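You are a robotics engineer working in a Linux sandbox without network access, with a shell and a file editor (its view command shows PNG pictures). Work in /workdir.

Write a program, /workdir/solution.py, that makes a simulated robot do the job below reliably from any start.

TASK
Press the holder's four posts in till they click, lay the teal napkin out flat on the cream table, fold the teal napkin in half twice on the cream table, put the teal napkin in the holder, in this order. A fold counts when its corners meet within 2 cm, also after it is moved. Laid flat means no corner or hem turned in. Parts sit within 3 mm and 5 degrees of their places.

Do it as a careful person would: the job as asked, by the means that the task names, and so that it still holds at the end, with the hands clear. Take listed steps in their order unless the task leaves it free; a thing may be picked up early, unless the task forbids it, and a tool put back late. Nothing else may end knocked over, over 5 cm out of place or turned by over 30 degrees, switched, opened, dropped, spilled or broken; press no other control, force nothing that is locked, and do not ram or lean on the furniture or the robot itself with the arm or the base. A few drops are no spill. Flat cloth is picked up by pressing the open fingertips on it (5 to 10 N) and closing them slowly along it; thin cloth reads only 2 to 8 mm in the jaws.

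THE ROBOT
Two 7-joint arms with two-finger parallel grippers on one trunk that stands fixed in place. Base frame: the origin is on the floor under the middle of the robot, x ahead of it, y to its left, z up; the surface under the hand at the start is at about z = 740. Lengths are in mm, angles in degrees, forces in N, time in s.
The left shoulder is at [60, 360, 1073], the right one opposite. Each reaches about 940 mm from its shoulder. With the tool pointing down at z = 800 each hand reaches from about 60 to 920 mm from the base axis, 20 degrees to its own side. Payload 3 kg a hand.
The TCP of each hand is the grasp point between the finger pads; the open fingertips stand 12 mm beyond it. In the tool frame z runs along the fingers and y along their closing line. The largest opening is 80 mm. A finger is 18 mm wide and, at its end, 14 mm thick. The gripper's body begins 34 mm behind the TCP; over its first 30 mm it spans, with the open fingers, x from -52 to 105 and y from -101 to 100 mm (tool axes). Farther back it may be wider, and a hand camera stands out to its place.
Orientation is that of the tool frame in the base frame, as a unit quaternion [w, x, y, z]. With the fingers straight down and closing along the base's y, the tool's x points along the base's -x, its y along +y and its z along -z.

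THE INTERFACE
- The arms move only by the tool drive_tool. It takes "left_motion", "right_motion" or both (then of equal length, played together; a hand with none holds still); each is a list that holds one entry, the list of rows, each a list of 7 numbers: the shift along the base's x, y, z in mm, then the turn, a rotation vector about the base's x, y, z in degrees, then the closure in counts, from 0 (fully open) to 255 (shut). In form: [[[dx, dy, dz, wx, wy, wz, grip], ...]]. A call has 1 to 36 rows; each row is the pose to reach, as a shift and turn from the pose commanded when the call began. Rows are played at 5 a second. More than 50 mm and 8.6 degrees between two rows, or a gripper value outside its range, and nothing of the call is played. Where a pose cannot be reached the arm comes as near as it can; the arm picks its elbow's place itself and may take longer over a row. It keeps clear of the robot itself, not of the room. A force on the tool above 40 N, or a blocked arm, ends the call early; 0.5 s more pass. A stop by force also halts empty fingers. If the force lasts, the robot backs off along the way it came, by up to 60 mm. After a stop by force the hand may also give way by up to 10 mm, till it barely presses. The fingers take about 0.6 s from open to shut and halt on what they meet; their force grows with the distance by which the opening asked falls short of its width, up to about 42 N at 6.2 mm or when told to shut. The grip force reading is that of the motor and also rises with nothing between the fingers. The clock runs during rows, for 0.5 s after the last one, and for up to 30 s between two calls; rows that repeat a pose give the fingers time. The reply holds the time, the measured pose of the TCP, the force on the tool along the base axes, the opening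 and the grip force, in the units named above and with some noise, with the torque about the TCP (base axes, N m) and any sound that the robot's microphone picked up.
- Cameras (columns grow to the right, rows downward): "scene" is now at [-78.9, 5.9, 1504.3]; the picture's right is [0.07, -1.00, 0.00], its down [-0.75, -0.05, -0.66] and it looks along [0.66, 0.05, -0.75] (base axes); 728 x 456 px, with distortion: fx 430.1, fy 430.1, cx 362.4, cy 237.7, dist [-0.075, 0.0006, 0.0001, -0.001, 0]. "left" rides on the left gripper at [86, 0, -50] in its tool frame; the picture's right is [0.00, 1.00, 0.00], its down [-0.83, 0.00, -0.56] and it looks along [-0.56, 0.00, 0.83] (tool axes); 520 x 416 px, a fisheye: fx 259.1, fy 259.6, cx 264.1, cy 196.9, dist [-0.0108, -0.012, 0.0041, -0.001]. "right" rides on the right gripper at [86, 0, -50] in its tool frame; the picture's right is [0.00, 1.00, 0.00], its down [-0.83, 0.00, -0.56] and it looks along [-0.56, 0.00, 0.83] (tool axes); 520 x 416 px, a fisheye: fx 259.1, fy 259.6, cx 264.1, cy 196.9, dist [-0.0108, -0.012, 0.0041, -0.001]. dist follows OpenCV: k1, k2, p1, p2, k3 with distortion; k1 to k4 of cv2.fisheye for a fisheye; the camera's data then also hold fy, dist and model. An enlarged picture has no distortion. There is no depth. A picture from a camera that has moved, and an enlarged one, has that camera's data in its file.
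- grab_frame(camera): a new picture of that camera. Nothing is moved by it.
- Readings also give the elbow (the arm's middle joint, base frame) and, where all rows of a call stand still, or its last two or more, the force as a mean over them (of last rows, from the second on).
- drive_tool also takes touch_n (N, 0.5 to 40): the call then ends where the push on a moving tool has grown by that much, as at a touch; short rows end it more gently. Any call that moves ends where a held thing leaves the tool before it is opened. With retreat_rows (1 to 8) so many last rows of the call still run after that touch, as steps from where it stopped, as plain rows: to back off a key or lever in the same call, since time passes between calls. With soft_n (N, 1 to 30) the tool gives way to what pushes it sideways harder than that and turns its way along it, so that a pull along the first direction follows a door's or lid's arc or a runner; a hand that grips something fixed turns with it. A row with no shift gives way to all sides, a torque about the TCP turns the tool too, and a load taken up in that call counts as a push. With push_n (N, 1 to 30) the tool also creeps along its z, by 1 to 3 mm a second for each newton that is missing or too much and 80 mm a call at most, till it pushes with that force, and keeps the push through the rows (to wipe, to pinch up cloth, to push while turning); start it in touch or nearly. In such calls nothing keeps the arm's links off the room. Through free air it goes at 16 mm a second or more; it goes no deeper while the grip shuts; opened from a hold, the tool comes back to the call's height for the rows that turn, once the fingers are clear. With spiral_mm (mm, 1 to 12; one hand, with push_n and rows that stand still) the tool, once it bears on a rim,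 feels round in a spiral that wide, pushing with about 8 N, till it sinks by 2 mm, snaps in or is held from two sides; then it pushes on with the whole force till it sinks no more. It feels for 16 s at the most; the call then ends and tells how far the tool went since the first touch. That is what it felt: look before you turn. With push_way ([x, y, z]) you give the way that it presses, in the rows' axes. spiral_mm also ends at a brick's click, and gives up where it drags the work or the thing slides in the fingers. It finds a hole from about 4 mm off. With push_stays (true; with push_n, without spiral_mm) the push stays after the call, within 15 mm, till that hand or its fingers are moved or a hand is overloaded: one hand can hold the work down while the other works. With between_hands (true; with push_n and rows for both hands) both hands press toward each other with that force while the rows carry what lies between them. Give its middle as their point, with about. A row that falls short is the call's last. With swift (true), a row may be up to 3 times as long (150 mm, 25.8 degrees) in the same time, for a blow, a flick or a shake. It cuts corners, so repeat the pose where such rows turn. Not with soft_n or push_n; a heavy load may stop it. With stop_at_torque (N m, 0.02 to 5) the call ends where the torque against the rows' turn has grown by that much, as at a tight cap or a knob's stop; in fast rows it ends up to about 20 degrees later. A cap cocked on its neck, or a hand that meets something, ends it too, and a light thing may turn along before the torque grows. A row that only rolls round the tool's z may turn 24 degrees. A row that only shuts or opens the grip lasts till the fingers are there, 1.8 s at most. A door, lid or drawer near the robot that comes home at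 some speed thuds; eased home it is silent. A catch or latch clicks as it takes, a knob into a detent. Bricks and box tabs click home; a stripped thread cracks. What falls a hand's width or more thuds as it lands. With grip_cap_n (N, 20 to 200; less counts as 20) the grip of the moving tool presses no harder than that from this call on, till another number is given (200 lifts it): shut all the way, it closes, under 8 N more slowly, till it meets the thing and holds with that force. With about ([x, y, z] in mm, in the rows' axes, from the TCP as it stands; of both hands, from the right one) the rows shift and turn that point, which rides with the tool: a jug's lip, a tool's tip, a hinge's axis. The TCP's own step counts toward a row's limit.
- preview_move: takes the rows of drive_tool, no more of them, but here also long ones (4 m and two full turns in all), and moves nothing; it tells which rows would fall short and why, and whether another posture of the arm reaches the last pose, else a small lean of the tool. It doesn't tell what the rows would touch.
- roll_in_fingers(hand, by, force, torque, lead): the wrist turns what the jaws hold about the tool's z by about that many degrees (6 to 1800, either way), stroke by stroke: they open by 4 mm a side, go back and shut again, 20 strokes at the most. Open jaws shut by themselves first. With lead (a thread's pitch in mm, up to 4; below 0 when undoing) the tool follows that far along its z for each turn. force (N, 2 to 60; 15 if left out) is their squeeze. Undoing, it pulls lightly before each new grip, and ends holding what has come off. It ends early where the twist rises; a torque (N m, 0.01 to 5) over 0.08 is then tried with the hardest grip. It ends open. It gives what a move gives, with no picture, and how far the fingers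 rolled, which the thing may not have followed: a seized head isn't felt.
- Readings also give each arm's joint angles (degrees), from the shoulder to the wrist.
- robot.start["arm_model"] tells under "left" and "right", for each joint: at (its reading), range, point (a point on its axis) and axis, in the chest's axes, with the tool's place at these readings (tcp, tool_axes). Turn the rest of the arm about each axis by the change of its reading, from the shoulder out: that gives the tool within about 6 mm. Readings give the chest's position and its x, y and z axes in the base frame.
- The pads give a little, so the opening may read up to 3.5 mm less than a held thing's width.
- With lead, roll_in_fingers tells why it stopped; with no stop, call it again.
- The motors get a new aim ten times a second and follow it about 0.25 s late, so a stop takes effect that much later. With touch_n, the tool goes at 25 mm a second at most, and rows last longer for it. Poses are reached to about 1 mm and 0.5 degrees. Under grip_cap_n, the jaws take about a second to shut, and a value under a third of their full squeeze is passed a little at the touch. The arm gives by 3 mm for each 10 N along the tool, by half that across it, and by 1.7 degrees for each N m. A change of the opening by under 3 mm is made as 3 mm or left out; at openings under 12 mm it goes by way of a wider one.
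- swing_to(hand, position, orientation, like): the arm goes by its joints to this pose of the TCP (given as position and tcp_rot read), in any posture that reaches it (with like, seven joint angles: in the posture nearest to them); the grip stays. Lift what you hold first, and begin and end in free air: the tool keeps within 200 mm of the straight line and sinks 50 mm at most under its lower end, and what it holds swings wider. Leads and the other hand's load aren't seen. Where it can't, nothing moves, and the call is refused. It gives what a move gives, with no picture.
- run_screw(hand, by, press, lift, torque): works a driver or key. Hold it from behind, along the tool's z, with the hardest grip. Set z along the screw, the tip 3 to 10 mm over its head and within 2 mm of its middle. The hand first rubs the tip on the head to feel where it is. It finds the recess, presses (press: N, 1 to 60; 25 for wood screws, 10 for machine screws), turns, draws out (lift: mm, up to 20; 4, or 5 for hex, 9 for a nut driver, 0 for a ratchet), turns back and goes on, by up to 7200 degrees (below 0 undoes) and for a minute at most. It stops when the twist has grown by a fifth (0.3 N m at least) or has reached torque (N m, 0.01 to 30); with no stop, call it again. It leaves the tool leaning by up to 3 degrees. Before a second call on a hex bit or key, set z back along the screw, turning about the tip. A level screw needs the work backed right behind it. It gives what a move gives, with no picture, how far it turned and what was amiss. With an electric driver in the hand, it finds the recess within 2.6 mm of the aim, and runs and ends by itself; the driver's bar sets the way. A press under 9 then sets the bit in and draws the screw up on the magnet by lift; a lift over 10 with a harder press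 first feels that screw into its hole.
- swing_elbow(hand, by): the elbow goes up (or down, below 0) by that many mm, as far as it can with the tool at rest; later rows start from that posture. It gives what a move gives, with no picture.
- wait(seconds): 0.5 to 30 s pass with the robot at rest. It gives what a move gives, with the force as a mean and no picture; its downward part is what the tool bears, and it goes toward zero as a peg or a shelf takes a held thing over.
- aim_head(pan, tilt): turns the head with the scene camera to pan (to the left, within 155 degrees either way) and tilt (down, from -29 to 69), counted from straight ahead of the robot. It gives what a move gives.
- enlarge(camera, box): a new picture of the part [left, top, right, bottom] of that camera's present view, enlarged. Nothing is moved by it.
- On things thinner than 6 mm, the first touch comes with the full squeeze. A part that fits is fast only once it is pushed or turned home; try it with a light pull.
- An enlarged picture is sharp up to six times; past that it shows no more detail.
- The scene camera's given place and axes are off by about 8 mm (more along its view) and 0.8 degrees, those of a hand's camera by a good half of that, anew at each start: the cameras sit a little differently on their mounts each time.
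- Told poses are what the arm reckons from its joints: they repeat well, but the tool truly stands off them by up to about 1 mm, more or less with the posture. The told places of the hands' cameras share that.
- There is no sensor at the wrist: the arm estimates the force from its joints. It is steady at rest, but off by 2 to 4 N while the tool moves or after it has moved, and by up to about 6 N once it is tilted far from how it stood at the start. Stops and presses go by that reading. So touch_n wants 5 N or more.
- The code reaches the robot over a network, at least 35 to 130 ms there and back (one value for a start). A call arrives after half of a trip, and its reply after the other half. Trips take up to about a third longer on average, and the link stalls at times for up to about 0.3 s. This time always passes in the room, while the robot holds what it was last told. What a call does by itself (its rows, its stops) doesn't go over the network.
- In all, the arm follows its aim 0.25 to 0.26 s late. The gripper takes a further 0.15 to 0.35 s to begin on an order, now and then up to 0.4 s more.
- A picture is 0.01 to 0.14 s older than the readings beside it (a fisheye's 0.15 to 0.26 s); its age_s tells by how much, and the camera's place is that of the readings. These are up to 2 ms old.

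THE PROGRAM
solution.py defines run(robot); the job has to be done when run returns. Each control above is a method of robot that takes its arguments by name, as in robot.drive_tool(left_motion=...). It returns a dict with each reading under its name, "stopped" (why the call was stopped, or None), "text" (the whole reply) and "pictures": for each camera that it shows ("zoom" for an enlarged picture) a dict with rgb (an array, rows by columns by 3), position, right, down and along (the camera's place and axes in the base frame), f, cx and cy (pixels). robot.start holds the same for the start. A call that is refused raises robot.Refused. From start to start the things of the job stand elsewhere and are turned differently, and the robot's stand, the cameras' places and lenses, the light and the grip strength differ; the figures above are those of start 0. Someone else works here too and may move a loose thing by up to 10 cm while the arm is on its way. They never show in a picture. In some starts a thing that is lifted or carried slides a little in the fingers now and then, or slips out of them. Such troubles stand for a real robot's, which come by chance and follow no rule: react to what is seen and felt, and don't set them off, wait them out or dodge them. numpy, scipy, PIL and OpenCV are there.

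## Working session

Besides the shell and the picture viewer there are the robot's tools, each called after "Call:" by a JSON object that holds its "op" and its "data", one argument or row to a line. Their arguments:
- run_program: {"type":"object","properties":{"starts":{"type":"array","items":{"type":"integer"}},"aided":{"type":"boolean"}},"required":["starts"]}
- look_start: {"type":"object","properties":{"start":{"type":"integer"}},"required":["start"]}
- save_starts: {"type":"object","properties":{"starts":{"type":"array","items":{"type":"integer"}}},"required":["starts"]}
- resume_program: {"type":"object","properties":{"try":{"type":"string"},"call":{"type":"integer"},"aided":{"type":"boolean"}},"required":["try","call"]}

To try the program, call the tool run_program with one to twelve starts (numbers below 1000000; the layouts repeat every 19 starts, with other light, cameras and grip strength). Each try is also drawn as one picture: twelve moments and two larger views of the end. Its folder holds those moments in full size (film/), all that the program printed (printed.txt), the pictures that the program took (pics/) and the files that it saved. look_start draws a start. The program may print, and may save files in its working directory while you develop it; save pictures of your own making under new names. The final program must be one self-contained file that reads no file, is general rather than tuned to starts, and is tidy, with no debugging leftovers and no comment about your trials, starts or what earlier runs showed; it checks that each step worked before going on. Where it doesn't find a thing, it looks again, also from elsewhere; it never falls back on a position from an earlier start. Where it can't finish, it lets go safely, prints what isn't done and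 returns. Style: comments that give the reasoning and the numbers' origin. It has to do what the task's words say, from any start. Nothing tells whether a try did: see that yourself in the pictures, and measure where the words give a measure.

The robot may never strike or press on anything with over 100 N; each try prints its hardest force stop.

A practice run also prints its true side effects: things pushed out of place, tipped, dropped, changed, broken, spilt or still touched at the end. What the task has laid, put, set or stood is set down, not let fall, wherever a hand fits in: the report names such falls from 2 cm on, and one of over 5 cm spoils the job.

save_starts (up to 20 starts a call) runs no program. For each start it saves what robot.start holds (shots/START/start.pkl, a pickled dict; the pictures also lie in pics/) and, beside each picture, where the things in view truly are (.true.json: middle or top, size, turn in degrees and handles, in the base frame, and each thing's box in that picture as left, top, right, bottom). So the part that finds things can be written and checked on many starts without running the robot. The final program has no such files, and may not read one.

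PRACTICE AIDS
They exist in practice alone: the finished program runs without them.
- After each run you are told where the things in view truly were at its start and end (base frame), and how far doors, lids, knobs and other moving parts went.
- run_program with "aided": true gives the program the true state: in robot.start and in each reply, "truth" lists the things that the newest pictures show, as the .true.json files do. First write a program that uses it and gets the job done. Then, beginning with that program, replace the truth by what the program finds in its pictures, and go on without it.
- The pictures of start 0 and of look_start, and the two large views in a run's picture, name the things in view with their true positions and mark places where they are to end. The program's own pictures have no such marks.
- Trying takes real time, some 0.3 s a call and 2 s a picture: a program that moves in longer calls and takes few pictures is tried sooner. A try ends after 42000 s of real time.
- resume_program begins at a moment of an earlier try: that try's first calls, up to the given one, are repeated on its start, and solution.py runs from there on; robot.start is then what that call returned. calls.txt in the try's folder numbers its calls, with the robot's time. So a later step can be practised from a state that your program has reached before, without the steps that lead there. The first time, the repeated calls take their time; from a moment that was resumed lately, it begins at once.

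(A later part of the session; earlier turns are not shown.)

```bash
cd /workdir && cat src/d_posts.py
```

```text
# ---- Step 1: the posts ----

POST_HOLD = 41.0    # the TCP above a held post's foot: the post's top stays 6 mm under the palm
STRAIGHT_DOWN = [0.0, 0.0, -1.0]
SIGHT = 45.0        # with a held post's foot so high over a hole, the camera sees the hole past it
PECK = 4.0          # aiming so far under a rim presses on it with 13 N, as the arm gives 3 mm for 10 N
ENTERED = 3.2       # a foot that sinks so far is past the bevel of 2 mm; the catch is 10 mm down
# A hole takes a foot within 1 mm. Places to try, along and across the hand; a post can only swivel along it.
PECKS = ((-1.5, 0), (1.5, 0), (0, 1.3), (0, -1.3), (-3, 0), (3, 0))
LOOSE_SEEN = 0.5    # where no post is known to be: true ones score from 0.6, edges of other things under 0.5


class Posts:
    """Takes the posts from their block and presses them into the holder."""

    def __init__(self, room):
        self.room, self.rig = room, room.rig
        room.in_block = [0, 1, 2, 3] * 2    # each seat is tried twice
        self.loose = False                  # whether a post is out of the block and in no hand
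        self.stood = None                   # where that post was stood, if it was
        self.fumbles = 0                    # how often a lying post has not been got hold of
        self.uncovered = False              # whether the napkin has been moved away for the present post
        self.chance = np.random.default_rng(0)
        self.clicks = 0                     # the clicks heard before the present post
        self.offset = None                  # the TCP from a hole as seen, with the held post in it (hand's axes)

    def pose_over(self, hand, place, z, tilt=0.0, spare=0.0):
        """The pose that has a held post's foot at that place and height, or None."""
        return self.room.pose_at(hand, at(place, z + POST_HOLD), tilts=(tilt,), spare=spare)

    def lift(self, hand):
        self.rig.go({hand: self.rig.pose(hand).moved(22 * UP)}, speed=50)
        self.rig.go({hand: self.rig.pose(hand).at_height(TRAVEL_Z)})

    def crosswise(self, hand, pose):
        """That pose turned a quarter round the vertical, or None if the hand has no room for it."""
        return self.room.pose_at(hand, pose.p, pose.yaw, (90, -90), (pose.tilt,))

    def regrip_crosswise(self, hand, pose):
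        """Lets go of the standing post and shuts on it from a quarter turn away, which centres it both ways."""
        pose = self.crosswise(hand, pose) or pose
        self.rig.set_jaws([hand], POST_JAWS, rows=3)
        self.rig.go({hand: pose}, speed=60, rest=1)
        self.room.settle(hand, pose)
        self.rig.set_jaws([hand], 0.0, rows=3)

    def sight_hole(self, hand, pose):
        """Where the hand's camera puts the hole under that pose, or None."""
        self.room.travel(hand, pose.at_height(HOLDER_Z + POST_HOLD + SIGHT), rest=2)
        return find_hole(self.room.look(hand), pose.p[:2], 14.0)

    def doubt_seats(self):
        """Has the seats that were thought to be empty tried once more."""
        self.room.in_block += [k for k in range(4) if k not in self.room.in_block]

    def take_from_block(self):
        """Takes the farthest post with the left hand, which may tilt for those close to its shoulder."""
        if not self.room.in_block:      # one has been knocked out of it
            self.loose = True
            return None
        if not (self.room.sight_block() or self.uncover() and self.room.sight_block()):
            raise Trouble("the posts' block could not be made out")
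        places = placed(SEATS, self.room.block)
        seat = max(self.room.in_block, key=lambda k: dist(places[k], SHOULDER["left"][:2]))
        # Within 55 degrees of crosswise, the fingers pass between the neighbours.
        pose = self.room.pose_at("left", at(places[seat], POST_FOOT_Z + POST_HOLD), wrap(self.room.block[2], 180),
                                 range(-55, 56, 5), (0, -10, -20, -30))
        if pose is None:
            raise Trouble("a post in the block is out of reach")
        self.room.in_block.remove(seat)
        if not self.room.grip_post("left", pose, POST_FOOT_Z):
            if self.uncover(placed(SEATS, self.room.block), 40.0):
                self.doubt_seats()
            return None
        self.room.in_block = [k for k in self.room.in_block if k != seat]
        # The seat is a hole at the holder's height, and this is where the hand stands with the post in it.
        # Measuring that takes out both the camera's error and the post's place in the jaws.
        pose = self.rig.pose("left")
        self.rig.go({"left": pose.moved(22 * UP)}, speed=50)
        hole = self.sight_hole("left", pose)
        self.offset = None if hole is None else placed(pose.p[:2] - hole, (0, 0, -pose.yaw))
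        log("  seat offset", self.offset)  # DEV
        return "left"

    def take_upright(self, place, foot_z, hole):
        """Takes a post that stands free, if it can with a hand that reaches the hole."""
        for hand in sorted(HANDS, key=lambda h: not self.reached_by(h, hole)):
            pose = self.room.pose_at(hand, at(place, foot_z + POST_HOLD + 1), tilts=(0, 15, -20))
            if pose is not None:
                self.room.park([OTHER[hand]])
                if not self.room.grip_post(hand, pose, foot_z):
                    return None
                if foot_z == self.room.level_at(place):
                    self.regrip_crosswise(hand, self.rig.pose(hand))
                self.lift(hand)
                return hand
        return None

    def lying_grips(self, post, level, offsets, turns, tilts, jaws):
        """(hand, pose) of the clear grips on a lying post, the plainest first.

        Offsets are along and across the post, turns count from its direction; some chance varies a second try.
        """
        grips = []
        for hand, offset, turn, tilt in itertools.product(HANDS, offsets, turns, tilts):
            place = at(placed(offset, post), level + dip(tilt) + 1.5)
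            middle = bearing(hand, place) + np.mean(ROLL_RANGE[hand])
            pose = tilted(place, middle + wrap(post[2] + turn - middle), tilt)
            if self.room.clear(hand, pose, jaws) and reaches(hand, pose.at_height(TRAVEL_Z)):
                cost = abs(wrap(turn, 90)) + abs(tilt) + 0.5 * np.linalg.norm(offset) - min(self.room.leeway(pose, jaws), 10)
                grips.append((cost + 10 * self.fumbles * self.chance.random(), hand, pose))
        return [grip[1:] for grip in sorted(grips, key=lambda grip: grip[0])]

    def grip_lying(self, hand, pose, jaws, width):
        """Comes straight down to that pose and shuts the jaws; True if they then read that width."""
        self.room.park([OTHER[hand]])
        self.room.travel(hand, pose.at_height(TRAVEL_Z), opening=jaws)
        self.rig.go({hand: pose.at_height(HOLDER_Z + 85)}, speed=100)     # the fingers are still over any post
        self.room.settle(hand, pose.at_height(HOLDER_Z + 85))
        self.rig.go({hand: pose}, touch_n=8)
        if self.rig.pose(hand).p[2] < pose.p[2] + 4:
            self.rig.set_jaws([hand], 0.0, rows=3)
        log("  lying grip", hand, pose, self.rig.pose(hand), self.rig.width(hand))  # DEV
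        if abs(self.rig.width(hand) - width) < 4.0:
            return True
        self.fumbles += 1
        self.rig.set_jaws([hand], jaws, rows=3)
        self.rig.go({hand: self.rig.pose(hand).at_height(TRAVEL_Z)}, speed=150)
        return False

    def free_lying(self, post, level):
        """Lays a post that lies hemmed in on open table, or else slides the holder away from it."""
        room, tilts = self.room, (0, 12, -15, -28, -40)
        spot = room.open_spot(90.0)
        # Across it anywhere; or, where it lies along a rim, from end to end.
        for offsets, turns, jaws, width in (
                ([(0, 0), (-12, 0), (12, 0), (-24, 0), (24, 0)], (0, 25, -25, 180, 155, -155), POST_JAWS, 2 * POST_RADIUS),
                ([(0, 0), (0, 5.5), (0, -5.5)], (90, -90), FULL_OPEN, POST_LENGTH)):
            for hand, pose in self.lying_grips(post, level, offsets, turns, tilts, jaws):
                down = room.pose_at(hand, at(spot, pose.p[2] - level + TABLE_Z + 1), pose.yaw, tilts=(pose.tilt,))
                if down is None:
                    continue
                if self.grip_lying(hand, pose, jaws, width):
                    self.lift(hand)
                    room.travel(hand, down.moved(30 * UP))
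                    self.rig.go({hand: down}, touch_n=7)
                    self.rig.set_jaws([hand], jaws, rows=6)
                    self.rig.go({hand: self.rig.pose(hand).at_height(TRAVEL_Z)}, speed=100)
                return
        self.fumbles += 1
        if room.seated and level == TABLE_Z:
            room.slide_holder(room.holder + at(60 * unit(room.holder[:2] - post[:2]), 0), 20, 20)

    def take_lying(self, post, level):
        """One hand takes a lying post by its foot and offers the ball to the other, which is returned."""
        # The ball must point away from the camera, where the hand's body is short.
        grips = self.lying_grips(post, level, [(12.0 - POST_LENGTH / 2, 0.0)], range(-30, 31, 10), (0, 12, -15, -28), POST_JAWS)
        if not grips or self.fumbles % 3 == 2:
            self.fumbles += bool(grips)
            return self.free_lying(post, level)
        giver, pose = grips[0]
        taker = OTHER[giver]
        if not self.grip_lying(giver, pose, POST_JAWS, 2 * POST_RADIUS):
            return None
        self.lift(giver)
        # Each hand leans by 45 degrees, and their jaws cross, so that the second pair sets the post straight.
        toward = np.array([0.0, -SIDE[giver]])
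        offer = tilted(at((self.room.table[0] - 100, 0.0), 930.0), angle_of(toward), pose.tilt + 45)
        if not self.room.travel(giver, Pose(offer.p, offer.yaw, pose.tilt * toward)):
            return giver
        self.rig.go({giver: offer}, rest=1)
        self.room.settle(giver, offer)
        along, under = unit(at(toward, 1)), unit(at(toward, -1))
        take = Pose(offer.p + (pose.p[2] - level - POST_RADIUS) * under + (POST_HOLD + 5 - 12) * along, 0.0, -45 * toward)
        self.rig.go({taker: take.moved(90 * along)}, opening=POST_JAWS)
        self.room.settle(taker, take.moved(90 * along))
        self.rig.go({taker: take}, speed=60, rest=1)
        self.room.settle(taker, take)
        self.rig.set_jaws([taker], 0.0, rows=3)
        log("  handover", offer, take, self.rig.pose(taker), self.rig.width(giver), self.rig.width(taker), self.rig.force(taker))  # DEV
        holder = taker if self.room.holds_post(taker) else giver
        self.rig.set_jaws([OTHER[holder]], POST_JAWS)
        self.rig.go({giver: offer.moved(-70 * along), taker: take.moved(70 * along)})
        self.rig.go({h: Pose(self.rig.pose(h).p + [0, 80 * SIDE[h], 0], self.rig.pose(h).yaw) for h in HANDS})
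        self.room.park([OTHER[holder]])
        return holder

    def views_of_table(self):
        """The head's view, and then the hands' views behind what hides things from it."""
        table = self.room.table
        self.room.park()
        yield "scene", self.room.look_closely(placed(rectangle(*TABLE_SIZE), table))
        for hand in HANDS:
            for spot in ((120, 300), (120, 60), (-150, 250)):
                self.room.park([OTHER[hand]])
                place = within_reach(hand, placed(spot * np.array([1, SIDE[hand]]), table), 720.0)
                pose = self.room.pose_at(hand, at(place, 1000.0), tilts=(0, -20))
                if pose is not None and self.room.travel(hand, pose, rest=1):
                    yield hand, self.room.look(hand)

    def examine(self, view, bar):
        """A close look at a patch of beech: (score, lying or not, pose or place, height of what bears it), or None."""
        room = self.room
        # Seen from its side, a lying post shows which end is the ball, and an upright one shows as such.
        hand = min(HANDS, key=lambda h: abs(dist(bar[:2], SHOULDER[h][:2]) - 550))
        side = bearing(hand, bar) + wrap(bar[2] + 90 - bearing(hand, bar), 180)
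        pose = room.pose_at(hand, at(within_reach(hand, bar, 760.0), HOLDER_Z + 120), side, tilts=(0, -20))
        room.park([OTHER[hand]])
        if pose is None or not room.travel(hand, pose, rest=1):
            return None
        close, cream, holes, fits = room.look(hand), room.cream[hand], placed(HOLES, room.holder), []
        for level in (TABLE_Z, HOLDER_Z):
            middle = view.on_level(view.project(at(bar, TABLE_Z + 12)), level + POST_RADIUS)[0]
            post, score = find_lying_post(close, cream, np.r_[middle, bar[2]], level)
            if room.level_at(post) == level:
                fits.append((score, True, post, level))
            for z in (level,) if level == TABLE_Z else (level, level - 10):     # on the holder or in a hole
                place, score = find_upright_post(close, cream, middle + 25 * unit(view.eye[:2] - middle), z, 24.0)
                nearest = min(range(4), key=lambda k: dist(place, holes[k]))
                if dist(place, holes[nearest]) < 25 and nearest in room.seated:
                    continue
                if room.level_at(place) == level and (dist(place, holes[nearest]) < 5) == (z < level):
                    fits.append((score, False, place, z))
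        log("  examine", bar, fits, devtruth(self.rig, "beech post"))  # DEV
        return max(fits, key=lambda fit: fit[0], default=None)

    def seek(self):
        """The post that is neither in the block nor in the holder, as `examine` gives it; or None."""
        room = self.room
        stake = [at(p, z) for p in rectangle(16, 16) for z in (HOLDER_Z, POST_FOOT_Z + POST_LENGTH + 2)]
        known = [stake + at(placed(HOLES[k], room.holder), 0) for k in room.seated]
        known += [stake + at(placed(SEATS[k], room.block), 0) for k in set(room.in_block)]
        known += [np.array([at(p, z) for p in placed(rectangle(*BLOCK_SIZE), room.block) for z in (TABLE_Z, BLOCK_Z)])]
        for camera, view in self.views_of_table():
            for _ in range(2):
                bar = find_beech_bar(view, room.cream[camera], room.table, known)
                if bar is None:
                    break
                if self.uncover([bar[:2]], 0.0):
                    return self.seek()
                found = self.examine(view, bar)
                if found and found[0] > LOOSE_SEEN:
                    return found
                known.append(np.array([at(p, TABLE_Z + 12) for p in placed(rectangle(60, 12), bar)]))
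        return self.seek() if self.uncover() else None

    def uncover(self, places=None, margin=0.0):
        """Takes the napkin away if it lies at any of those places, or wherever it lies; once for each post."""
        if self.uncovered:
            return False
        self.room.park()
        outline = Outline(self.room.look_from(HEAD_AIMS[0]), self.room.cream["scene"], self.room.table, TABLE_Z + 10)
        if not outline.found or places is not None and max(map(outline.depth, places)) < -margin:
            return False
        self.uncovered = True
        Hands(self.room).heap_aside(outline, [] if places is None else places)
        self.rig.wait(4)    # a post may be rolling off it
        self.room.refind_block()
        return True

    def take_loose(self, hole):
        """Takes the post that was stood for the other hand, or seeks one that has fallen or been moved."""
        stood, self.stood, self.offset = self.stood, None, None
        if stood is not None:
            return self.take_upright(stood, TABLE_Z, hole)
        room = self.room
        self.rig.wait(6)    # a fallen post rolls on for some seconds
        room.refind_holder()
        room.refind_block()
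        found = self.seek()
        if found is None:   # it is not on the table, so it may have dropped back into its seat
            self.loose = False
            self.doubt_seats()
            return None
        _, lying, post, level = found
        if lying and self.uncover(placed(rectangle(POST_LENGTH, 30.0), post), 10.0):
            return None
        return self.take_lying(post, level) if lying else self.take_upright(post, level, hole)

    def push_down(self, hand, force):
        """Pushes straight down with shut jaws till the hand sinks no more, and returns the TCP's height."""
        for _ in range(5):
            self.rig.set_jaws([hand], 0.0, rest=4, push_n=force, push_way=STRAIGHT_DOWN)
            log("  push", force, self.rig.pose(hand), self.rig.force(hand), "t", self.rig.now["time_s"])  # DEV
            if self.rig.force(hand)[2] > 0.8 * force:
                break
        return self.rig.pose(hand).p[2]

    def peck(self, hand, pose):
        """Sets the held post down at that pose, lets it sink if it will, and returns the TCP's height.

        Rubbing it along, or pressing for long, would swivel it in the jaws.
        """
        over = pose.moved(3 * UP)
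        self.rig.follow({hand: [self.rig.pose(hand).at_height(over.p[2] + PECK), over]}, speed=40, rest=1)
        self.room.settle(hand, over)
        aim = over.p[2]
        for step in (3 + PECK, 2.5, 2.5):
            self.rig.go({hand: self.rig.pose(hand).moved(-step * UP)}, speed=15)
            aim -= step
            if self.rig.pose(hand).p[2] - aim > 0.8 * PECK:
                break
        log("  peck", pose, self.rig.pose(hand).p, self.rig.force(hand), "t", self.rig.now["time_s"])  # DEV
        return self.rig.pose(hand).p[2]

    def bear(self, hand, pose):
        """Lowers the held post onto what it should just touch at that pose, and returns the TCP's height.

        It feels its way from 30 mm up, since the post may have slid down in the fingers.
        """
        self.rig.go({hand: pose.moved(30 * UP)}, rest=1)
        for _ in range(3):
            if not self.rig.go({hand: pose.moved(5 * UP)}, touch_n=7)["stopped"]:
                break
            level = self.rig.pose(hand).p[2]
            if self.peck(hand, pose.at_height(level)) > level - ENTERED:    # else the touch was a false one
                return self.rig.pose(hand).p[2]
        return self.peck(hand, pose)

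    def stand(self, hand):
        """Stands the held post on open table and leaves it."""
        spot = self.room.open_spot(80.0)
        pose = self.pose_over(hand, spot, TABLE_Z, self.rig.pose(hand).tilt) or self.pose_over(hand, spot, TABLE_Z)
        self.room.travel(hand, pose.moved(30 * UP))
        if self.room.holds_post(hand):
            self.bear(hand, pose)
            self.stood = spot
        self.room.let_go_post(hand)

    def aim(self, hand, pose):
        """The pose that has the held post's foot at the mouth of the hole near that pose, or None."""
        for _ in range(2):      # the second look is from straight above it, as at the block
            hole = self.sight_hole(hand, pose)
            if hole is None:
                return None
            pose = Pose(at(hole, pose.p[2]), pose.yaw, pose.lean)
        offset, turned = self.offset, self.crosswise(hand, pose)
        if offset is None:
            # The camera's error turns with the hand, so a second look from a quarter turn away shows it.
            other = turned and self.sight_hole(hand, turned)
            swing = np.array([placed(np.eye(2), (0, 0, p.yaw)).T for p in (pose, turned or pose)])
            offset = np.zeros(2) if other is None else np.linalg.solve(swing[0] - swing[1], other - hole)
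        log("  aim", hand, hole, offset, self.offset is None, [t for t in devtruth(self.rig, "beech post") if t[0][2] > 800], self.rig.pose(hand))  # DEV
        return Pose(at(placed(offset, (*hole, pose.yaw)), pose.p[2]), pose.yaw, pose.lean)

    def set_in(self, hand, pose):
        """Feels for the hole round that pose; True once the foot has gone in."""
        rim = self.bear(hand, pose)
        if rim < pose.p[2] - ENTERED:
            return True
        for spot in PECKS:
            if self.clicked() or not self.room.holds_post(hand):
                break
            if self.peck(hand, Pose(at(placed(spot, (*pose.p[:2], pose.yaw)), rim), pose.yaw, pose.lean)) < rim - ENTERED:
                return True
        return False

    def clicked(self):
        """Whether a catch has been heard to take since the last post was seated."""
        return self.rig.clicks > self.clicks

    def press_home(self, hand):
        """Presses the post that has entered a hole till it clicks."""
        for _ in range(3):
            if self.clicked() or not self.room.holds_post(hand):
                return
            self.push_down(hand, 12)    # down to the catch
            grip = self.rig.pose(hand)
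            if self.clicked():
                return
            # The hard push goes on the ball: in a grip the post would jam, as the arm gives sideways.
            home = Pose(at(grip.p, POST_FOOT_Z + POST_LENGTH + TIP), grip.yaw)
            self.rig.set_jaws([hand], POST_JAWS, rows=3)
            self.rig.follow({hand: [grip.at_height(home.p[2] + 16), home.moved(16 * UP)]}, speed=100)
            self.rig.set_jaws([hand], 0.0)
            self.rig.go({hand: home.moved(-3 * UP)}, touch_n=7)
            if self.rig.pose(hand).p[2] > home.p[2] - 2:    # else there is no post under the fingers
                self.push_down(hand, 30)
            self.rig.go({hand: home.moved(16 * UP)}, speed=100)
            if not self.clicked():      # it is wedged aslant
                self.rig.set_jaws([hand], POST_JAWS)
                self.rig.go({hand: grip}, touch_n=8)
                self.regrip_crosswise(hand, self.rig.pose(hand))

    def insert(self, hand, hole):
        """Presses the held post into that hole; True once it has clicked."""
        self.clicks = self.rig.clicks
        for _ in range(2):
            pose = self.pose_over(hand, placed(HOLES[hole], self.room.holder), HOLDER_Z, self.rig.pose(hand).tilt)
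            if pose is None or not self.room.holds_post(hand):
                return False
            pose = self.aim(hand, pose)
            if pose is None:
                self.room.refind_holder()
                continue
            if self.room.holds_post(hand) and self.set_in(hand, pose):
                self.press_home(hand)
            if self.clicked():
                self.room.let_go_post(hand)
                self.room.seated.add(hole)
                self.fumbles, self.uncovered = 0, False
            else:
                self.lift(hand)
            break
        return self.clicked()

    def reached_by(self, hand, hole, tilt=0.0):
        place = placed(HOLES[hole], self.room.holder)
        return all(self.pose_over(hand, place, HOLDER_Z + lift, t, spare=5.0) for lift in (0, 60) for t in (0.0, tilt))

    def next_hole(self):
        """An empty hole within reach; if there is none, the holder is drawn nearer."""
        for _ in range(3):
            empty = sorted(set(range(4)) - self.room.seated,
                           key=lambda k: -dist(placed(HOLES[k], self.room.holder), SHOULDER["left"][:2]))
            for hand in HANDS:
                for hole in empty:
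                    if self.reached_by(hand, hole):
                        return hole
            # 620 mm from the shoulder, every hole lies within the 765 that a hand reaches upright.
            self.room.slide_holder(np.r_[within_reach("right", self.room.holder, 620.0), self.room.holder[2]], 20, 20)
        raise Trouble("a hole of the holder is out of reach")

    def run(self):
        for _ in range(28):     # a post takes one round, two if it changes hands, more if it slips
            hole = self.next_hole()
            hand = self.take_loose(hole) if self.loose else self.take_from_block()
            if hand is None:
                continue
            self.loose = not (self.reached_by(hand, hole, self.rig.pose(hand).tilt) and self.insert(hand, hole))
            if len(self.room.seated) == 4:
                self.room.in_block = []
                return
            if self.loose and self.room.holds_post(hand):
                self.stand(hand)
            if not self.loose and hand == "right":
                self.room.park([hand])
        raise Trouble("a post was lost or would not go in")
```

```bash
cd /workdir && cat src/b_vision.py; cat src/lg.sh; cat /tmp/fl.sh /tmp/mv.sh; cat /tmp/top.py; cat /tmp/ed.py
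```

```text
# ---- The things, as measured on them ----
TABLE_SIZE = (690.0, 990.0)
HOLDER_SIDE, HOLDER_Z = 270.0, 758.0
HOLES = 121.0 * np.array([[1, 0], [0, 1], [-1, 0], [0, -1]])   # one in the middle of each side
HOLE_RADIUS = 7.3
BLOCK_SIZE, BLOCK_Z = (200.0, 40.0), 758.0
SEATS = np.array([[-75.0, 0], [-25, 0], [25, 0], [75, 0]])     # the posts' places in the block
POST_RADIUS, POST_LENGTH, POST_FOOT_Z = 7.0, 69.0, 744.0       # block and holder take 14 mm of it
BALL_RADIUS = 7.6                                              # a post ends in a ball at its top
POST_SEEN = 0.35                                               # posts score 0.5 to 0.8, bare table under 0.2
# The cameras' mount errors by the description: degrees, then mm, most along the view.
MOUNT_SPREAD = {camera: share * np.array([0.8, 0.8, 0.8, 8.0, 8.0, 20.0])
                for camera, share in (("scene", 1.0), ("left", 0.6), ("right", 0.6))}


# ---- Finding the rigid things ----

def tints(view, cream=np.zeros(3), blur=0.7):
    """Log red/green, log green/blue and log brightness, each less the table's own value.

    Ratios hardly change in shadow, and taking the table as zero removes a camera's
    colour cast. In the first, teal is under -0.3, beech near 0.17, the holder near 0.35.
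    """
    logs = np.log(cv2.GaussianBlur(view.rgb.astype(np.float32), (0, 0), blur) + 4.0)
    out = np.dstack([logs[..., 0] - logs[..., 1], logs[..., 1] - logs[..., 2], logs[..., 1]])
    return (out - cream).astype(np.float32)


def seen(view, points, margin=4):
    """Which points fall into the picture; a hand camera's own fingers and dark rim are left out."""
    uv = view.project(points)
    inside = np.all((uv > margin) & (uv < view.size - margin), axis=-1)
    if view.picture.get("model") == "fisheye":
        xy = (uv - view.middle) / view.focal
        # The fingertips begin 0.25 rad under the axis; the lens is dark beyond 1.05 rad.
        inside &= (xy[..., 1] < 0.24) & (np.linalg.norm(xy, axis=-1) < 1.0)
    return inside


def cream_of(view, area):
    """The table's tints in this camera: it fills most of that area, so the median is its own."""
    chart = Chart(np.mean(area, 0), 500.0, 8.0)
    grid = chart.grid(TABLE_Z)
    return np.median(view.sample(grid, tints(view))[chart.mask(area) & seen(view, grid)], axis=0)


def best_rectangle(chart, score, size, angles, rim=0.0):
    """The pose at which a rectangle covers the most score, and its mean score there.

    With a rim, the score in a band that wide round it counts against it.
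    """
    best = (-np.inf, None)
    half = math.ceil((math.hypot(*size) / 2 + 1.5 * rim) / chart.step) * chart.step
    stencil = Chart((0, 0), half, chart.step)
    for angle in angles:
        inner = stencil.mask(placed(rectangle(*size), (0, 0, angle)))
        band = stencil.mask(placed(rectangle(size[0] + 2 * rim, size[1] + 2 * rim), (0, 0, angle))) & ~inner
        kernel = inner / inner.sum() - band / max(band.sum(), 1)
        fit = cv2.filter2D(score.astype(np.float32), -1, kernel.astype(np.float32), borderType=cv2.BORDER_CONSTANT)
        _, value, _, cell = cv2.minMaxLoc(fit)
        if value > best[0]:
            best = (value, np.array([*chart.places(cell), angle]))
    return best[1], best[0]


def find_table(view, cream):
    chart = Chart((680.0, 50.0), np.array([560.0, 680.0]), 4.0)
    t = view.sample(chart.grid(TABLE_Z), tints(view, cream, 1.2))
    # The walls are yellower by 0.3, the counter is bluer by 0.12, the table's front is darker.
    top = (np.abs(t[..., 0]) < 0.06) & (t[..., 1] > -0.075) & (t[..., 1] < 0.12) & (t[..., 2] > -0.3)
    pose, share = best_rectangle(chart, top, TABLE_SIZE, np.arange(-8.0, 8.1, 1.0))
    return pose if share > 0.5 else None


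def box_edges(view, feature, pose, size, top_z, reach, light=None):
    """Points (place, side) of a flat box's outline, where the feature falls off outward."""
    corners = placed(rectangle(*size), pose)
    steps = np.arange(-reach, reach + 0.01, 0.25)
    found = []
    for side in range(4):
        a, b = corners[side], corners[(side + 1) % 4]
        out = -left_of(unit(b - a))
        # Where the camera sees the side face, the outline is that face's lower edge. A dark face runs
        # into its shadow there, so with `light` given the step from the top to the face is taken.
        slant = (view.eye[:2] - a) @ out / (view.eye[2] - top_z)
        image, z = (light, top_z) if light is not None and slant > 0.2 else (feature, TABLE_Z if slant > 0 else top_z)
        count = int(dist(a, b) / 4)
        feet = a + np.linspace(0.08, 0.92, count)[:, None] * (b - a)
        lines = feet[:, None] + steps[:, None] * out
        lines = np.dstack([lines, np.full(lines.shape[:2], z)])
        fall = -ndimage.gaussian_filter1d(view.sample(lines, image), 3.0, order=1, mode="nearest")
        fall = ndimage.uniform_filter1d(fall, 3, axis=0)
        for row, i in enumerate(fall.argmax(1)):
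            if 0 < i < len(steps) - 1 and fall[row, i] > 0.012 and seen(view, lines[row, i]):
                found.append((lines[row, i, :2], side))
    return found


def fit_box(view, feature, pose, size, top_z, reaches, slack, light=None):
    """A flat box's pose from its outline, and how many points of each side lie within `slack` of it."""
    for reach in reaches:
        edges = box_edges(view, feature, pose, size, top_z, reach, light)
        if len(edges) < 30:
            return pose, np.zeros(4, int)
        points, sides = np.array([e[0] for e in edges]), np.array([e[1] for e in edges])
        halves = np.where(sides % 2 == 0, size[1], size[0]) / 2

        def misfit(q):
            outward = np.array([heading(q[2] - 90 + 90 * s) for s in range(4)])[sides]
            return np.sum((points - q[:2]) * outward, axis=1) - halves

        pose = optimize.least_squares(misfit, pose, loss="soft_l1", f_scale=slack / 2).x
        fit = optimize.least_squares(misfit, pose, loss="cauchy", f_scale=slack / 2)
        pose = fit.x
    return pose, np.bincount(sides[np.abs(fit.fun) < slack], minlength=4)


def find_holder(view, cream, table, loaded=False):
    """The holder's pose, or None. Glare gives parts of it the table's tint, so its outline decides.

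    With `loaded`, the napkin may cover half of it.
    """
    chart = Chart(table, np.array([370.0, 520.0]), 3.0)
    grid = chart.grid(HOLDER_Z - 5)
    t = tints(view, cream)
    wood = np.clip(np.minimum(t[..., 0] / 0.2, 0.2 - t[..., 2] / 0.4), 0, 1) + loaded * 0.5 * (t[..., 0] < -0.15)
    score = view.sample(grid, wood.astype(np.float32)) * (seen(view, grid) & chart.mask(placed(rectangle(*TABLE_SIZE), table)))
    pose, share = best_rectangle(chart, score, (HOLDER_SIDE,) * 2, np.arange(-45.0, 45.0, 2.0), 20.0)
    if share < 0.3:
        return None
    outline = np.clip((t[..., 0] - 0.6 * t[..., 2]) / 0.5, 0, 1) * (t[..., 0] > -0.1)
    pose, counts = fit_box(view, outline, pose, (HOLDER_SIDE,) * 2, HOLDER_Z, (28.0, 12.0, 8.0), 4.0, t[..., 2])
    log("   holder", pose, round(share, 2), counts)  # DEV
    return pose if min(counts[0] + counts[2], counts[1] + counts[3]) >= 20 else None


def find_hole(view, guess, reach):
    """The middle of the dark hole within `reach` of a guess, or None."""
    if not seen(view, at(guess, HOLDER_Z), 12):
        return None
    chart = Chart(guess, reach + 15.0, 0.5)
    light = np.log(view.sample(chart.grid(HOLDER_Z)).astype(np.float32).mean(2) + 6.0)
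    radius = np.hypot(*(np.indices((51, 51)) - 25)) * chart.step
    disc, ring = radius < HOLE_RADIUS - 1, (radius > HOLE_RADIUS + 1.5) & (radius < 12.5)
    contrast = cv2.filter2D(light, -1, (ring / ring.sum() - disc / disc.sum()).astype(np.float32))
    contrast[np.linalg.norm(chart.grid(0)[..., :2] - guess[:2], axis=-1) > reach] = 0
    _, value, _, cell = cv2.minMaxLoc(contrast)
    if value < 0.25:
        return None
    # The rim is where it gets lighter outward; a circle through it is not misled by a shiny bottom.
    spokes = np.array([heading(a) for a in range(0, 360, 12)])
    steps = np.arange(3.0, 11.6, 0.25)
    rays = chart.places(cell) + spokes[:, None] * steps[:, None]
    profile = view.sample(np.dstack([rays, np.full(rays.shape[:2], HOLDER_Z)]), view.rgb.astype(np.float32)).mean(2)
    rim = rays[np.arange(len(spokes)), ndimage.gaussian_filter1d(profile, 3.0, order=1, mode="nearest").argmax(1)]
    fit = optimize.least_squares(lambda c: np.linalg.norm(rim - c[:2], axis=1) - c[2],
                                 [*chart.places(cell), HOLE_RADIUS], loss="cauchy", f_scale=0.4)
    return fit.x[:2] if abs(fit.x[2] - HOLE_RADIUS) < 1.3 and np.median(np.abs(fit.fun)) < 0.7 else None


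def holes_in(view, holder):
    """{number: place} of the holes that this view shows; nothing unless three or more form the holder's pattern."""
    found = {k: find_hole(view, guess, 15.0) for k, guess in enumerate(placed(HOLES, holder))}
    found = {k: place for k, place in found.items() if place is not None}
    if len(found) < 3:
        return {}
    # As complex numbers the places are shift + turn * pattern; a camera's error changes the scale a little.
    pattern = np.c_[np.ones(len(found)), HOLES[list(found)] @ [1, 1j]]
    places = np.array(list(found.values())) @ [1, 1j]
    misfit = pattern @ np.linalg.lstsq(pattern, places, rcond=None)[0] - places
    return found if np.abs(misfit).max() < 2.5 else {}


def fit_mounts(sightings, holder):
    """The cameras' mount errors and the holder's pose from (camera, picture, hole, pixel) sightings."""
    cameras = sorted({s[0] for s in sightings})

    def misfit(x):
        holes = placed(HOLES, x[:3])
        errors = {c: x[3 + 6 * i:9 + 6 * i] for i, c in enumerate(cameras)}
        # The told poses are good to about 0.7 mm, which weighs the holes against the spreads.
        out = [(View(picture, errors[c]).on_level(pixel, HOLDER_Z)[0] - holes[k]) / 0.7
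               for c, picture, k, pixel in sightings]
        return np.concatenate(out + [errors[c] / MOUNT_SPREAD[c] for c in cameras])

    fit = optimize.least_squares(misfit, np.r_[holder, np.zeros(6 * len(cameras))], loss="soft_l1", f_scale=2.0)
    log("   mounts", {c: fit.x[3 + 6 * i:9 + 6 * i] for i, c in enumerate(cameras)}, "rms", round(0.7 * np.sqrt(np.mean(fit.fun[:2 * len(sightings)] ** 2)), 2), "n", len(sightings), "holder", fit.x[:3])  # DEV
    return {c: fit.x[3 + 6 * i:9 + 6 * i] for i, c in enumerate(cameras)}, fit.x[:3]


def post_contrast(view, colours, feet, axes, sunk=0.0):
    """How well posts with these feet and axes (n by 3) fit the picture, `sunk` deep in a hole.

    One score each for the two sides, the ball and the foot: beech inside, another colour outside.
    """
    def units(v):
        return v / np.linalg.norm(v, axis=-1, keepdims=True)

    sight = units(feet + POST_LENGTH / 2 * axes - view.eye)
    across = units(np.cross(axes, sight))
    over = np.cross(sight, across)
    rim = np.cross(axes, across) * np.where(np.sum(axes * sight, 1, keepdims=True) < 0, 1, -1)
    arc = np.array([heading(a) for a in np.linspace(20, 160, 10)])
    # Each mark: its place along the axis, across it, over it and on the foot's rim; its way out across and over.
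    marks = np.array([(t, side * POST_RADIUS, 0, 0, side, 0) for side in (-1, 1) for t in np.linspace(sunk + 2, 52, 10)]
                     + [(POST_LENGTH - BALL_RADIUS, BALL_RADIUS * c, BALL_RADIUS * s, 0, c, s) for c, s in arc]
                     + [(sunk, POST_RADIUS * c, 0, POST_RADIUS * s, 0.5 * c, -1) for c, s in arc])
    places = feet[:, None] + marks[:, :4] @ np.stack([axes, across, over, rim], 1)
    outward = units(marks[:, 4:] @ np.stack([across, over], 1))
    inside, outside = (view.sample(places + s * outward, colours) for s in (-1.2, 1.2))
    step = np.linalg.norm((inside - outside) * [3, 3, 1], axis=-1)
    step = step / (step + 0.5) * np.clip(inside[..., 0] / 0.1, 0, 1) * seen(view, places)
    return step.reshape(-1, 4, 10).mean(2)


def find_upright_post(view, cream, guess, foot_z, reach):
    """The place of the upright post that fits best within `reach` of a guess, and its score."""
    colours, sunk = tints(view, cream), HOLDER_Z - foot_z if foot_z > TABLE_Z else 0.0
    place, best = np.asarray(guess[:2], float), []
    # The last word is the foot's: the camera's mount was measured at that distance, not at the ball's.
    for half, step, parts in ((reach, 1.0, [0, 1, 2, 3]), (3.0, 0.25, [0, 1, 3])):
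        feet = Chart(place, half, step).grid(foot_z).reshape(-1, 3)
        score = post_contrast(view, colours, feet, np.tile(UP, (len(feet), 1)), sunk)[:, parts].prod(1)
        place = feet[score.argmax(), :2]
        best.append(score.max() ** (1 / len(parts)))
    log("   post", place, "score", np.round(best, 2).tolist())  # DEV
    return place, best[0]


def yellowness(colours):
    """How much yellower than the table a colour is for its brightness: lit beech 0.15 to 0.25, all else under 0."""
    return colours[..., 1] + 0.55 * np.minimum(colours[..., 2], 0)


def find_lying_post(view, cream, guess, level):
    """The pose (middle, angle from foot to ball) of the post lying near a guessed one, and its score."""
    colours, pose = tints(view, cream), guess
    for half, step, turns in ((18.0, 1.5, range(-12, 13, 4)), (2.0, 0.5, range(-3, 4))):
        middles = Chart(pose, half, step).grid(level + POST_RADIUS).reshape(-1, 3)
        angles = [pose[2] + turn + flip for turn in turns for flip in (0, 180)]
        axes = [np.tile(at(heading(angle), 0), (len(middles), 1)) for angle in angles]
        score = np.array([post_contrast(view, colours, middles - POST_LENGTH / 2 * a, a).prod(1) for a in axes])
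        i, k = np.unravel_index(score.argmax(), score.shape)
        pose = np.r_[middles[k, :2], angles[i]]
    strip = placed(np.dstack(np.meshgrid(np.arange(-30, 30.1, 0.5), np.arange(-7, 7.1, 0.5))), pose)
    strip = view.sample(np.dstack([strip, np.full(strip.shape[:2], level + POST_RADIUS)]), colours)
    # The ball's end is the one with the neck, a crease 12 mm in from the end.
    crease = np.linalg.norm(ndimage.gaussian_filter(strip, (2, 2, 0), order=(0, 2, 0)).mean(0), axis=-1)
    if crease[9:27].max() > crease[-27:-9].max():
        pose[2] += 180
    log("   lying", pose, round(score.max() ** 0.25, 2), "crease", round(crease[9:27].max() * 1000, 1), round(crease[-27:-9].max() * 1000, 1), "yellow", round(float(np.median(yellowness(strip))), 2))  # DEV
    return pose, score.max() ** 0.25 * (np.median(yellowness(strip)) > 0.05)


def find_beech_bar(view, cream, table, known):
    """The pose of the post-sized patch of beech outside the known things (sets of points), or None."""
    chart = Chart(table, np.array([345.0, 495.0]), 2.0)
    grid = chart.grid(TABLE_Z + 12)
    score = np.clip(yellowness(view.sample(grid, tints(view, cream))) / 0.1 - 0.3, 0, 1)
    score *= seen(view, grid) & chart.mask(placed(rectangle(TABLE_SIZE[0] - 24, TABLE_SIZE[1] - 30), table))
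    for points in known:
        shade = view.eye + (points - view.eye) * (grid[0, 0, 2] - view.eye[2]) / (points[:, 2:] - view.eye[2])
        hull = cv2.convexHull(shade[:, :2].astype(np.float32))[:, 0]
        score[ndimage.binary_dilation(chart.mask(hull), iterations=4)] = 0
    pose, share = best_rectangle(chart, score, (60.0, 12.0), np.arange(0.0, 180.0, 7.5), 12.0)
    log("   bar", pose, round(share, 2))  # DEV
    return pose if share > 0.3 else None


def beech_map(view, cream):
    """How like beech each pixel is, 0 to 1. Shadows on the table are tinted too, but darker for it."""
    t = tints(view, cream)
    return np.clip((t[..., 0] + 0.5 * t[..., 1] + 0.22 * np.minimum(t[..., 2], 0)) / 0.2, 0, 1) * (t[..., 0] < 0.42)


def find_block(view, cream, table, holder):
    chart = Chart(table, np.array([360.0, 510.0]), 2.5)
    grid = chart.grid(BLOCK_Z - 6)
    free = chart.mask(placed(rectangle(TABLE_SIZE[0] - 8, TABLE_SIZE[1] - 8), table)) & seen(view, grid)
    free &= ~chart.mask(placed(rectangle(HOLDER_SIDE + 24, HOLDER_SIDE + 24), holder))
    score = view.sample(grid, beech_map(view, cream)) * free
    pose, share = best_rectangle(chart, score, BLOCK_SIZE, np.arange(-90.0, 90.0, 3.0), 14.0)
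    return pose if share > 0.35 else None


def refine_block(view, cream, pose):
    """The block's pose from its outline in a close view, or None if the outline isn't there."""
    pose, counts = fit_box(view, beech_map(view, cream), pose, BLOCK_SIZE, BLOCK_Z, (12.0, 5.0, 3.0), 1.2)
    log("   block", pose, counts)  # DEV
    return pose if counts.sum() >= 35 and counts[1] + counts[3] >= 3 else None
#!/bin/bash
# usage: lg.sh RUNDIR [sed range | -N for tail] [width] [extra grep -v]
f() { grep -v "ELBOW\|   holder \[\|mounts\|   block \[\|   post \[\|as was asked\|   bar \|   lying \[${4:+\|$4}" $1/log.txt | sed 's/; the commanded pose.*{/ {/; s/stopped in //; s/ lean \[ *-\?0\.[0-9]* *-\?0\.[0-9]* *\]//g; s/np.float64//g; s/array//g; s/\.0\b//g; s/  */ /g' | cut -c1-${3:-150}; }
if [[ $2 == -* ]]; then f "$@" | tail $2; else f "$@" | sed -n "${2:-1,40}p"; fi
#!/bin/bash
/workdir/src/lg.sh runs/$1 ${2:-1,60} 150 "shift\|pinch\|taut\|hang\|preview\|^$" | sed 's/ <\[.*> / /; s/| open/|/; s/diag.* t / t /; s/{.left.: //; s/.right.: //; s/[][(),]//g; s/corner \(.\)[a-z]*/\1/; s/  */ /g; s/^SEE //'
#!/bin/bash
# one line per flatten move
for d in "$@"; do echo "== $d $(grep -h '^posts done\|^lane' runs/$d/log.txt | tr '\n' ' ')"; awk '/^ move/{printf "%s%s ", substr($2,1,1),($3>0?"+":"-"); if ($0 !~ /right/ || $0 !~ /left/) printf "1 "} /^SEE s0/{for(i=1;i<=NF;i++){if($i=="open")o=$(i+1); if($i=="C")c=$(i+1)}; printf "%s(%s) ",o,c} /blocked/{printf "B! "} /force on the tool/{printf "F! "} /left the tool/{printf "L! "} /hover failed/{printf "H! "} /^FLAT/{printf "FLAT"; exit}' <(sed -n '/^lane/,$p' runs/$d/log.txt); echo; done
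import sys,pickle,cv2,numpy as np
sys.path.insert(0,'/workdir/src')
from dev import load_mod
m=load_mod()
# usage: top.py cols size run:t1,t2.. ; top-down views of the head's looks
cols,S=int(sys.argv[1]),int(sys.argv[2]); out=[]
for a in sys.argv[3:]:
    run,_,sel=a.partition(':')
    D=[d for d in pickle.load(open(f'/workdir/runs/{run}/seen.pkl','rb')) if d['camera']=='scene']
    idx=range(len(D)) if not sel else [i for s in sel.split(',') for i in (range(int(s.split('..')[0]),min(len(D),int(s.split('..')[1])+1)) if '..' in s else [int(s)])]
    for i in idx:
        d=D[i]; v=m.View(d['picture'],d['mount']); o=m.Outline(v,d['cream'],d['table'])
        half=max(130.,min(250.,o.length/2+45))
        ch=m.Chart(o.box[:2],half,2*half/(S-1))
        im=v.sample(ch.grid(742))[...,::-1].copy(); im=np.clip(255*(im/255.)**.7,0,255).astype(np.uint8)
        if d['truth']:
            for k,c in enumerate(d['truth']['own_corners']):
                cv2.circle(im,tuple(int(x) for x in ch.cells(v.on_level(v.project(np.array([c],float)),742)[0])),4,(0,0,255),1)
        for t in o.tips: cv2.circle(im,tuple(int(x) for x in ch.cells(t.place)),2,(0,255,255) if t.true else (255,0,255),-1)
        cv2.putText(im,f"{run.split('start')[1]}:{i} {d['tag']}",(3,13),0,.45,(0,0,0),1); out.append(im[:S,:S])
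while len(out)%cols: out.append(out[0]*0)
cv2.imwrite('/workdir/v/a.png',np.vstack([np.hstack(out[k:k+cols]) for k in range(0,len(out),cols)]))
def sub(path, old, new, cnt=1):
    t=open(path).read()
    assert t.count(old)>=1, (path, old[:60])
    open(path,'w').write(t.replace(old,new) if cnt==0 else t.replace(old,new,cnt))
def between(path, a, b, new):
    t=open(path).read(); i=t.index(a); j=t.index(b,i) if b else len(t)
    open(path,'w').write(t[:i]+new+t[j:])
A,B,C,D,E_,F,G=['/workdir/src/%s.py'%n for n in('a_core','b_vision','c_room','d_posts','e_shape','f_cloth','g_napkin')]
```

```bash
cd /workdir && mkdir -p bak/c6 && cp src/*.py bak/c6/ && cat > /tmp/e1.py <<'EOF'
import sys; sys.path.insert(0,'/tmp')
from ed import *
between(G,"    def run(self):\n        \"\"\"Each step",None,'''    def halve(self, outline, fold, lay_again, misfit):
        """Makes a fold and checks it; returns the folded napkin's outline, or None if it has come out wrong."""
        area = outline.area
        for _ in range(3):
            fold(outline)
            outline = self.see(fold.__name__)
            if outline.area < 0.92 * area:     # else the crease has not been got hold of
                break
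        for _ in range(2):
            log(" misfit", round(misfit(outline)))  # DEV
            if not NEAT < misfit(outline) < ASKEW:
                break
            lay_again(outline)
            outline = self.see("again")
        log(" misfit", round(misfit(outline)))  # DEV
        return outline if misfit(outline) < PASSABLE else None

    def put_in_holder(self):
        """True once the folded napkin is seen to lie between the posts."""
        for _ in range(3):
            self.fetch_holder()
            outline = self.see("fetched")
            if self.square_misfit(outline) > ASKEW:
                break
            self.load(outline)
            if self.is_loaded(self.see("loaded", HOLDER_Z + 6)):
                return True
        return False

    def run(self):
        """Where a step has failed its check, it all begins again with laying the napkin flat."""
        for _ in range(5):
            self.clear_lane()
            outline = self.halve(self.lay_flat(), self.fold_first, self.lay_strip_again, self.strip_misfit)
            outline = outline and self.halve(outline, self.fold_second, self.lay_square_again, self.square_misfit)
            if outline and self.put_in_holder():
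                return
        raise Trouble("the napkin is not folded and in the holder")
''')
between(G,"    def is_strip(self, outline):","    # -- into the holder --",'''    def strip_misfit(self, outline):
        """About how far the corners are from meeting: each half sticks out by half of it."""
        return max(abs(outline.length - 367), 2 * abs(outline.width - 187), 400 * (0.955 - outline.fill))

    def square_misfit(self, outline):
        return max(2 * abs(outline.length - 190), 2 * abs(outline.width - 183), 400 * (0.955 - outline.fill))

    def lay_strip_again(self, outline):
        self.lay_again(outline, np.array([max(575, self.near + 215), self.room.lane - 20]), -50, 160)

    def lay_square_again(self, outline):
        self.lay_again(outline, np.array([575.0, 165.0]), 0, 75)

''')
sub(G,"NEAREST_X = 310.0","NEAT, PASSABLE, ASKEW = 12.0, 17.0, 50.0\nNEAREST_X = 310.0")
sub(G,"                    return outline\n                for tip in outline.tips:","                    log('FLAT')  # DEV\n                    return outline\n                for tip in outline.tips:")
sub(A,'''        except self.robot.Refused as e:
            log("      preview refused", e)  # DEV
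''','''        except self.robot.Refused:
            log("      preview refused")  # DEV
''')
sub(A,'''        """Brings an elbow that has dodged outward back over its arm, with the tool at rest."""
        try:
            self.note(self.robot.swing_elbow(hand=hand, by=80.0))
        except self.robot.Refused:
            log("      elbow refused")  # DEV
            pass
''','''        """Brings an elbow that has dodged outward back over its arm, if it can, with the tool at rest."""
        with contextlib.suppress(self.robot.Refused):
            self.note(self.robot.swing_elbow(hand=hand, by=80.0))
''')
sub(A,"import itertools\n","import contextlib\nimport itertools\n")
EOF
python /tmp/e1.py && python src/build.py z0.py && python -m pyflakes solution.py 2>&1 | head
```

```text
2291 lines
python3.13: No module named pyflakes
```

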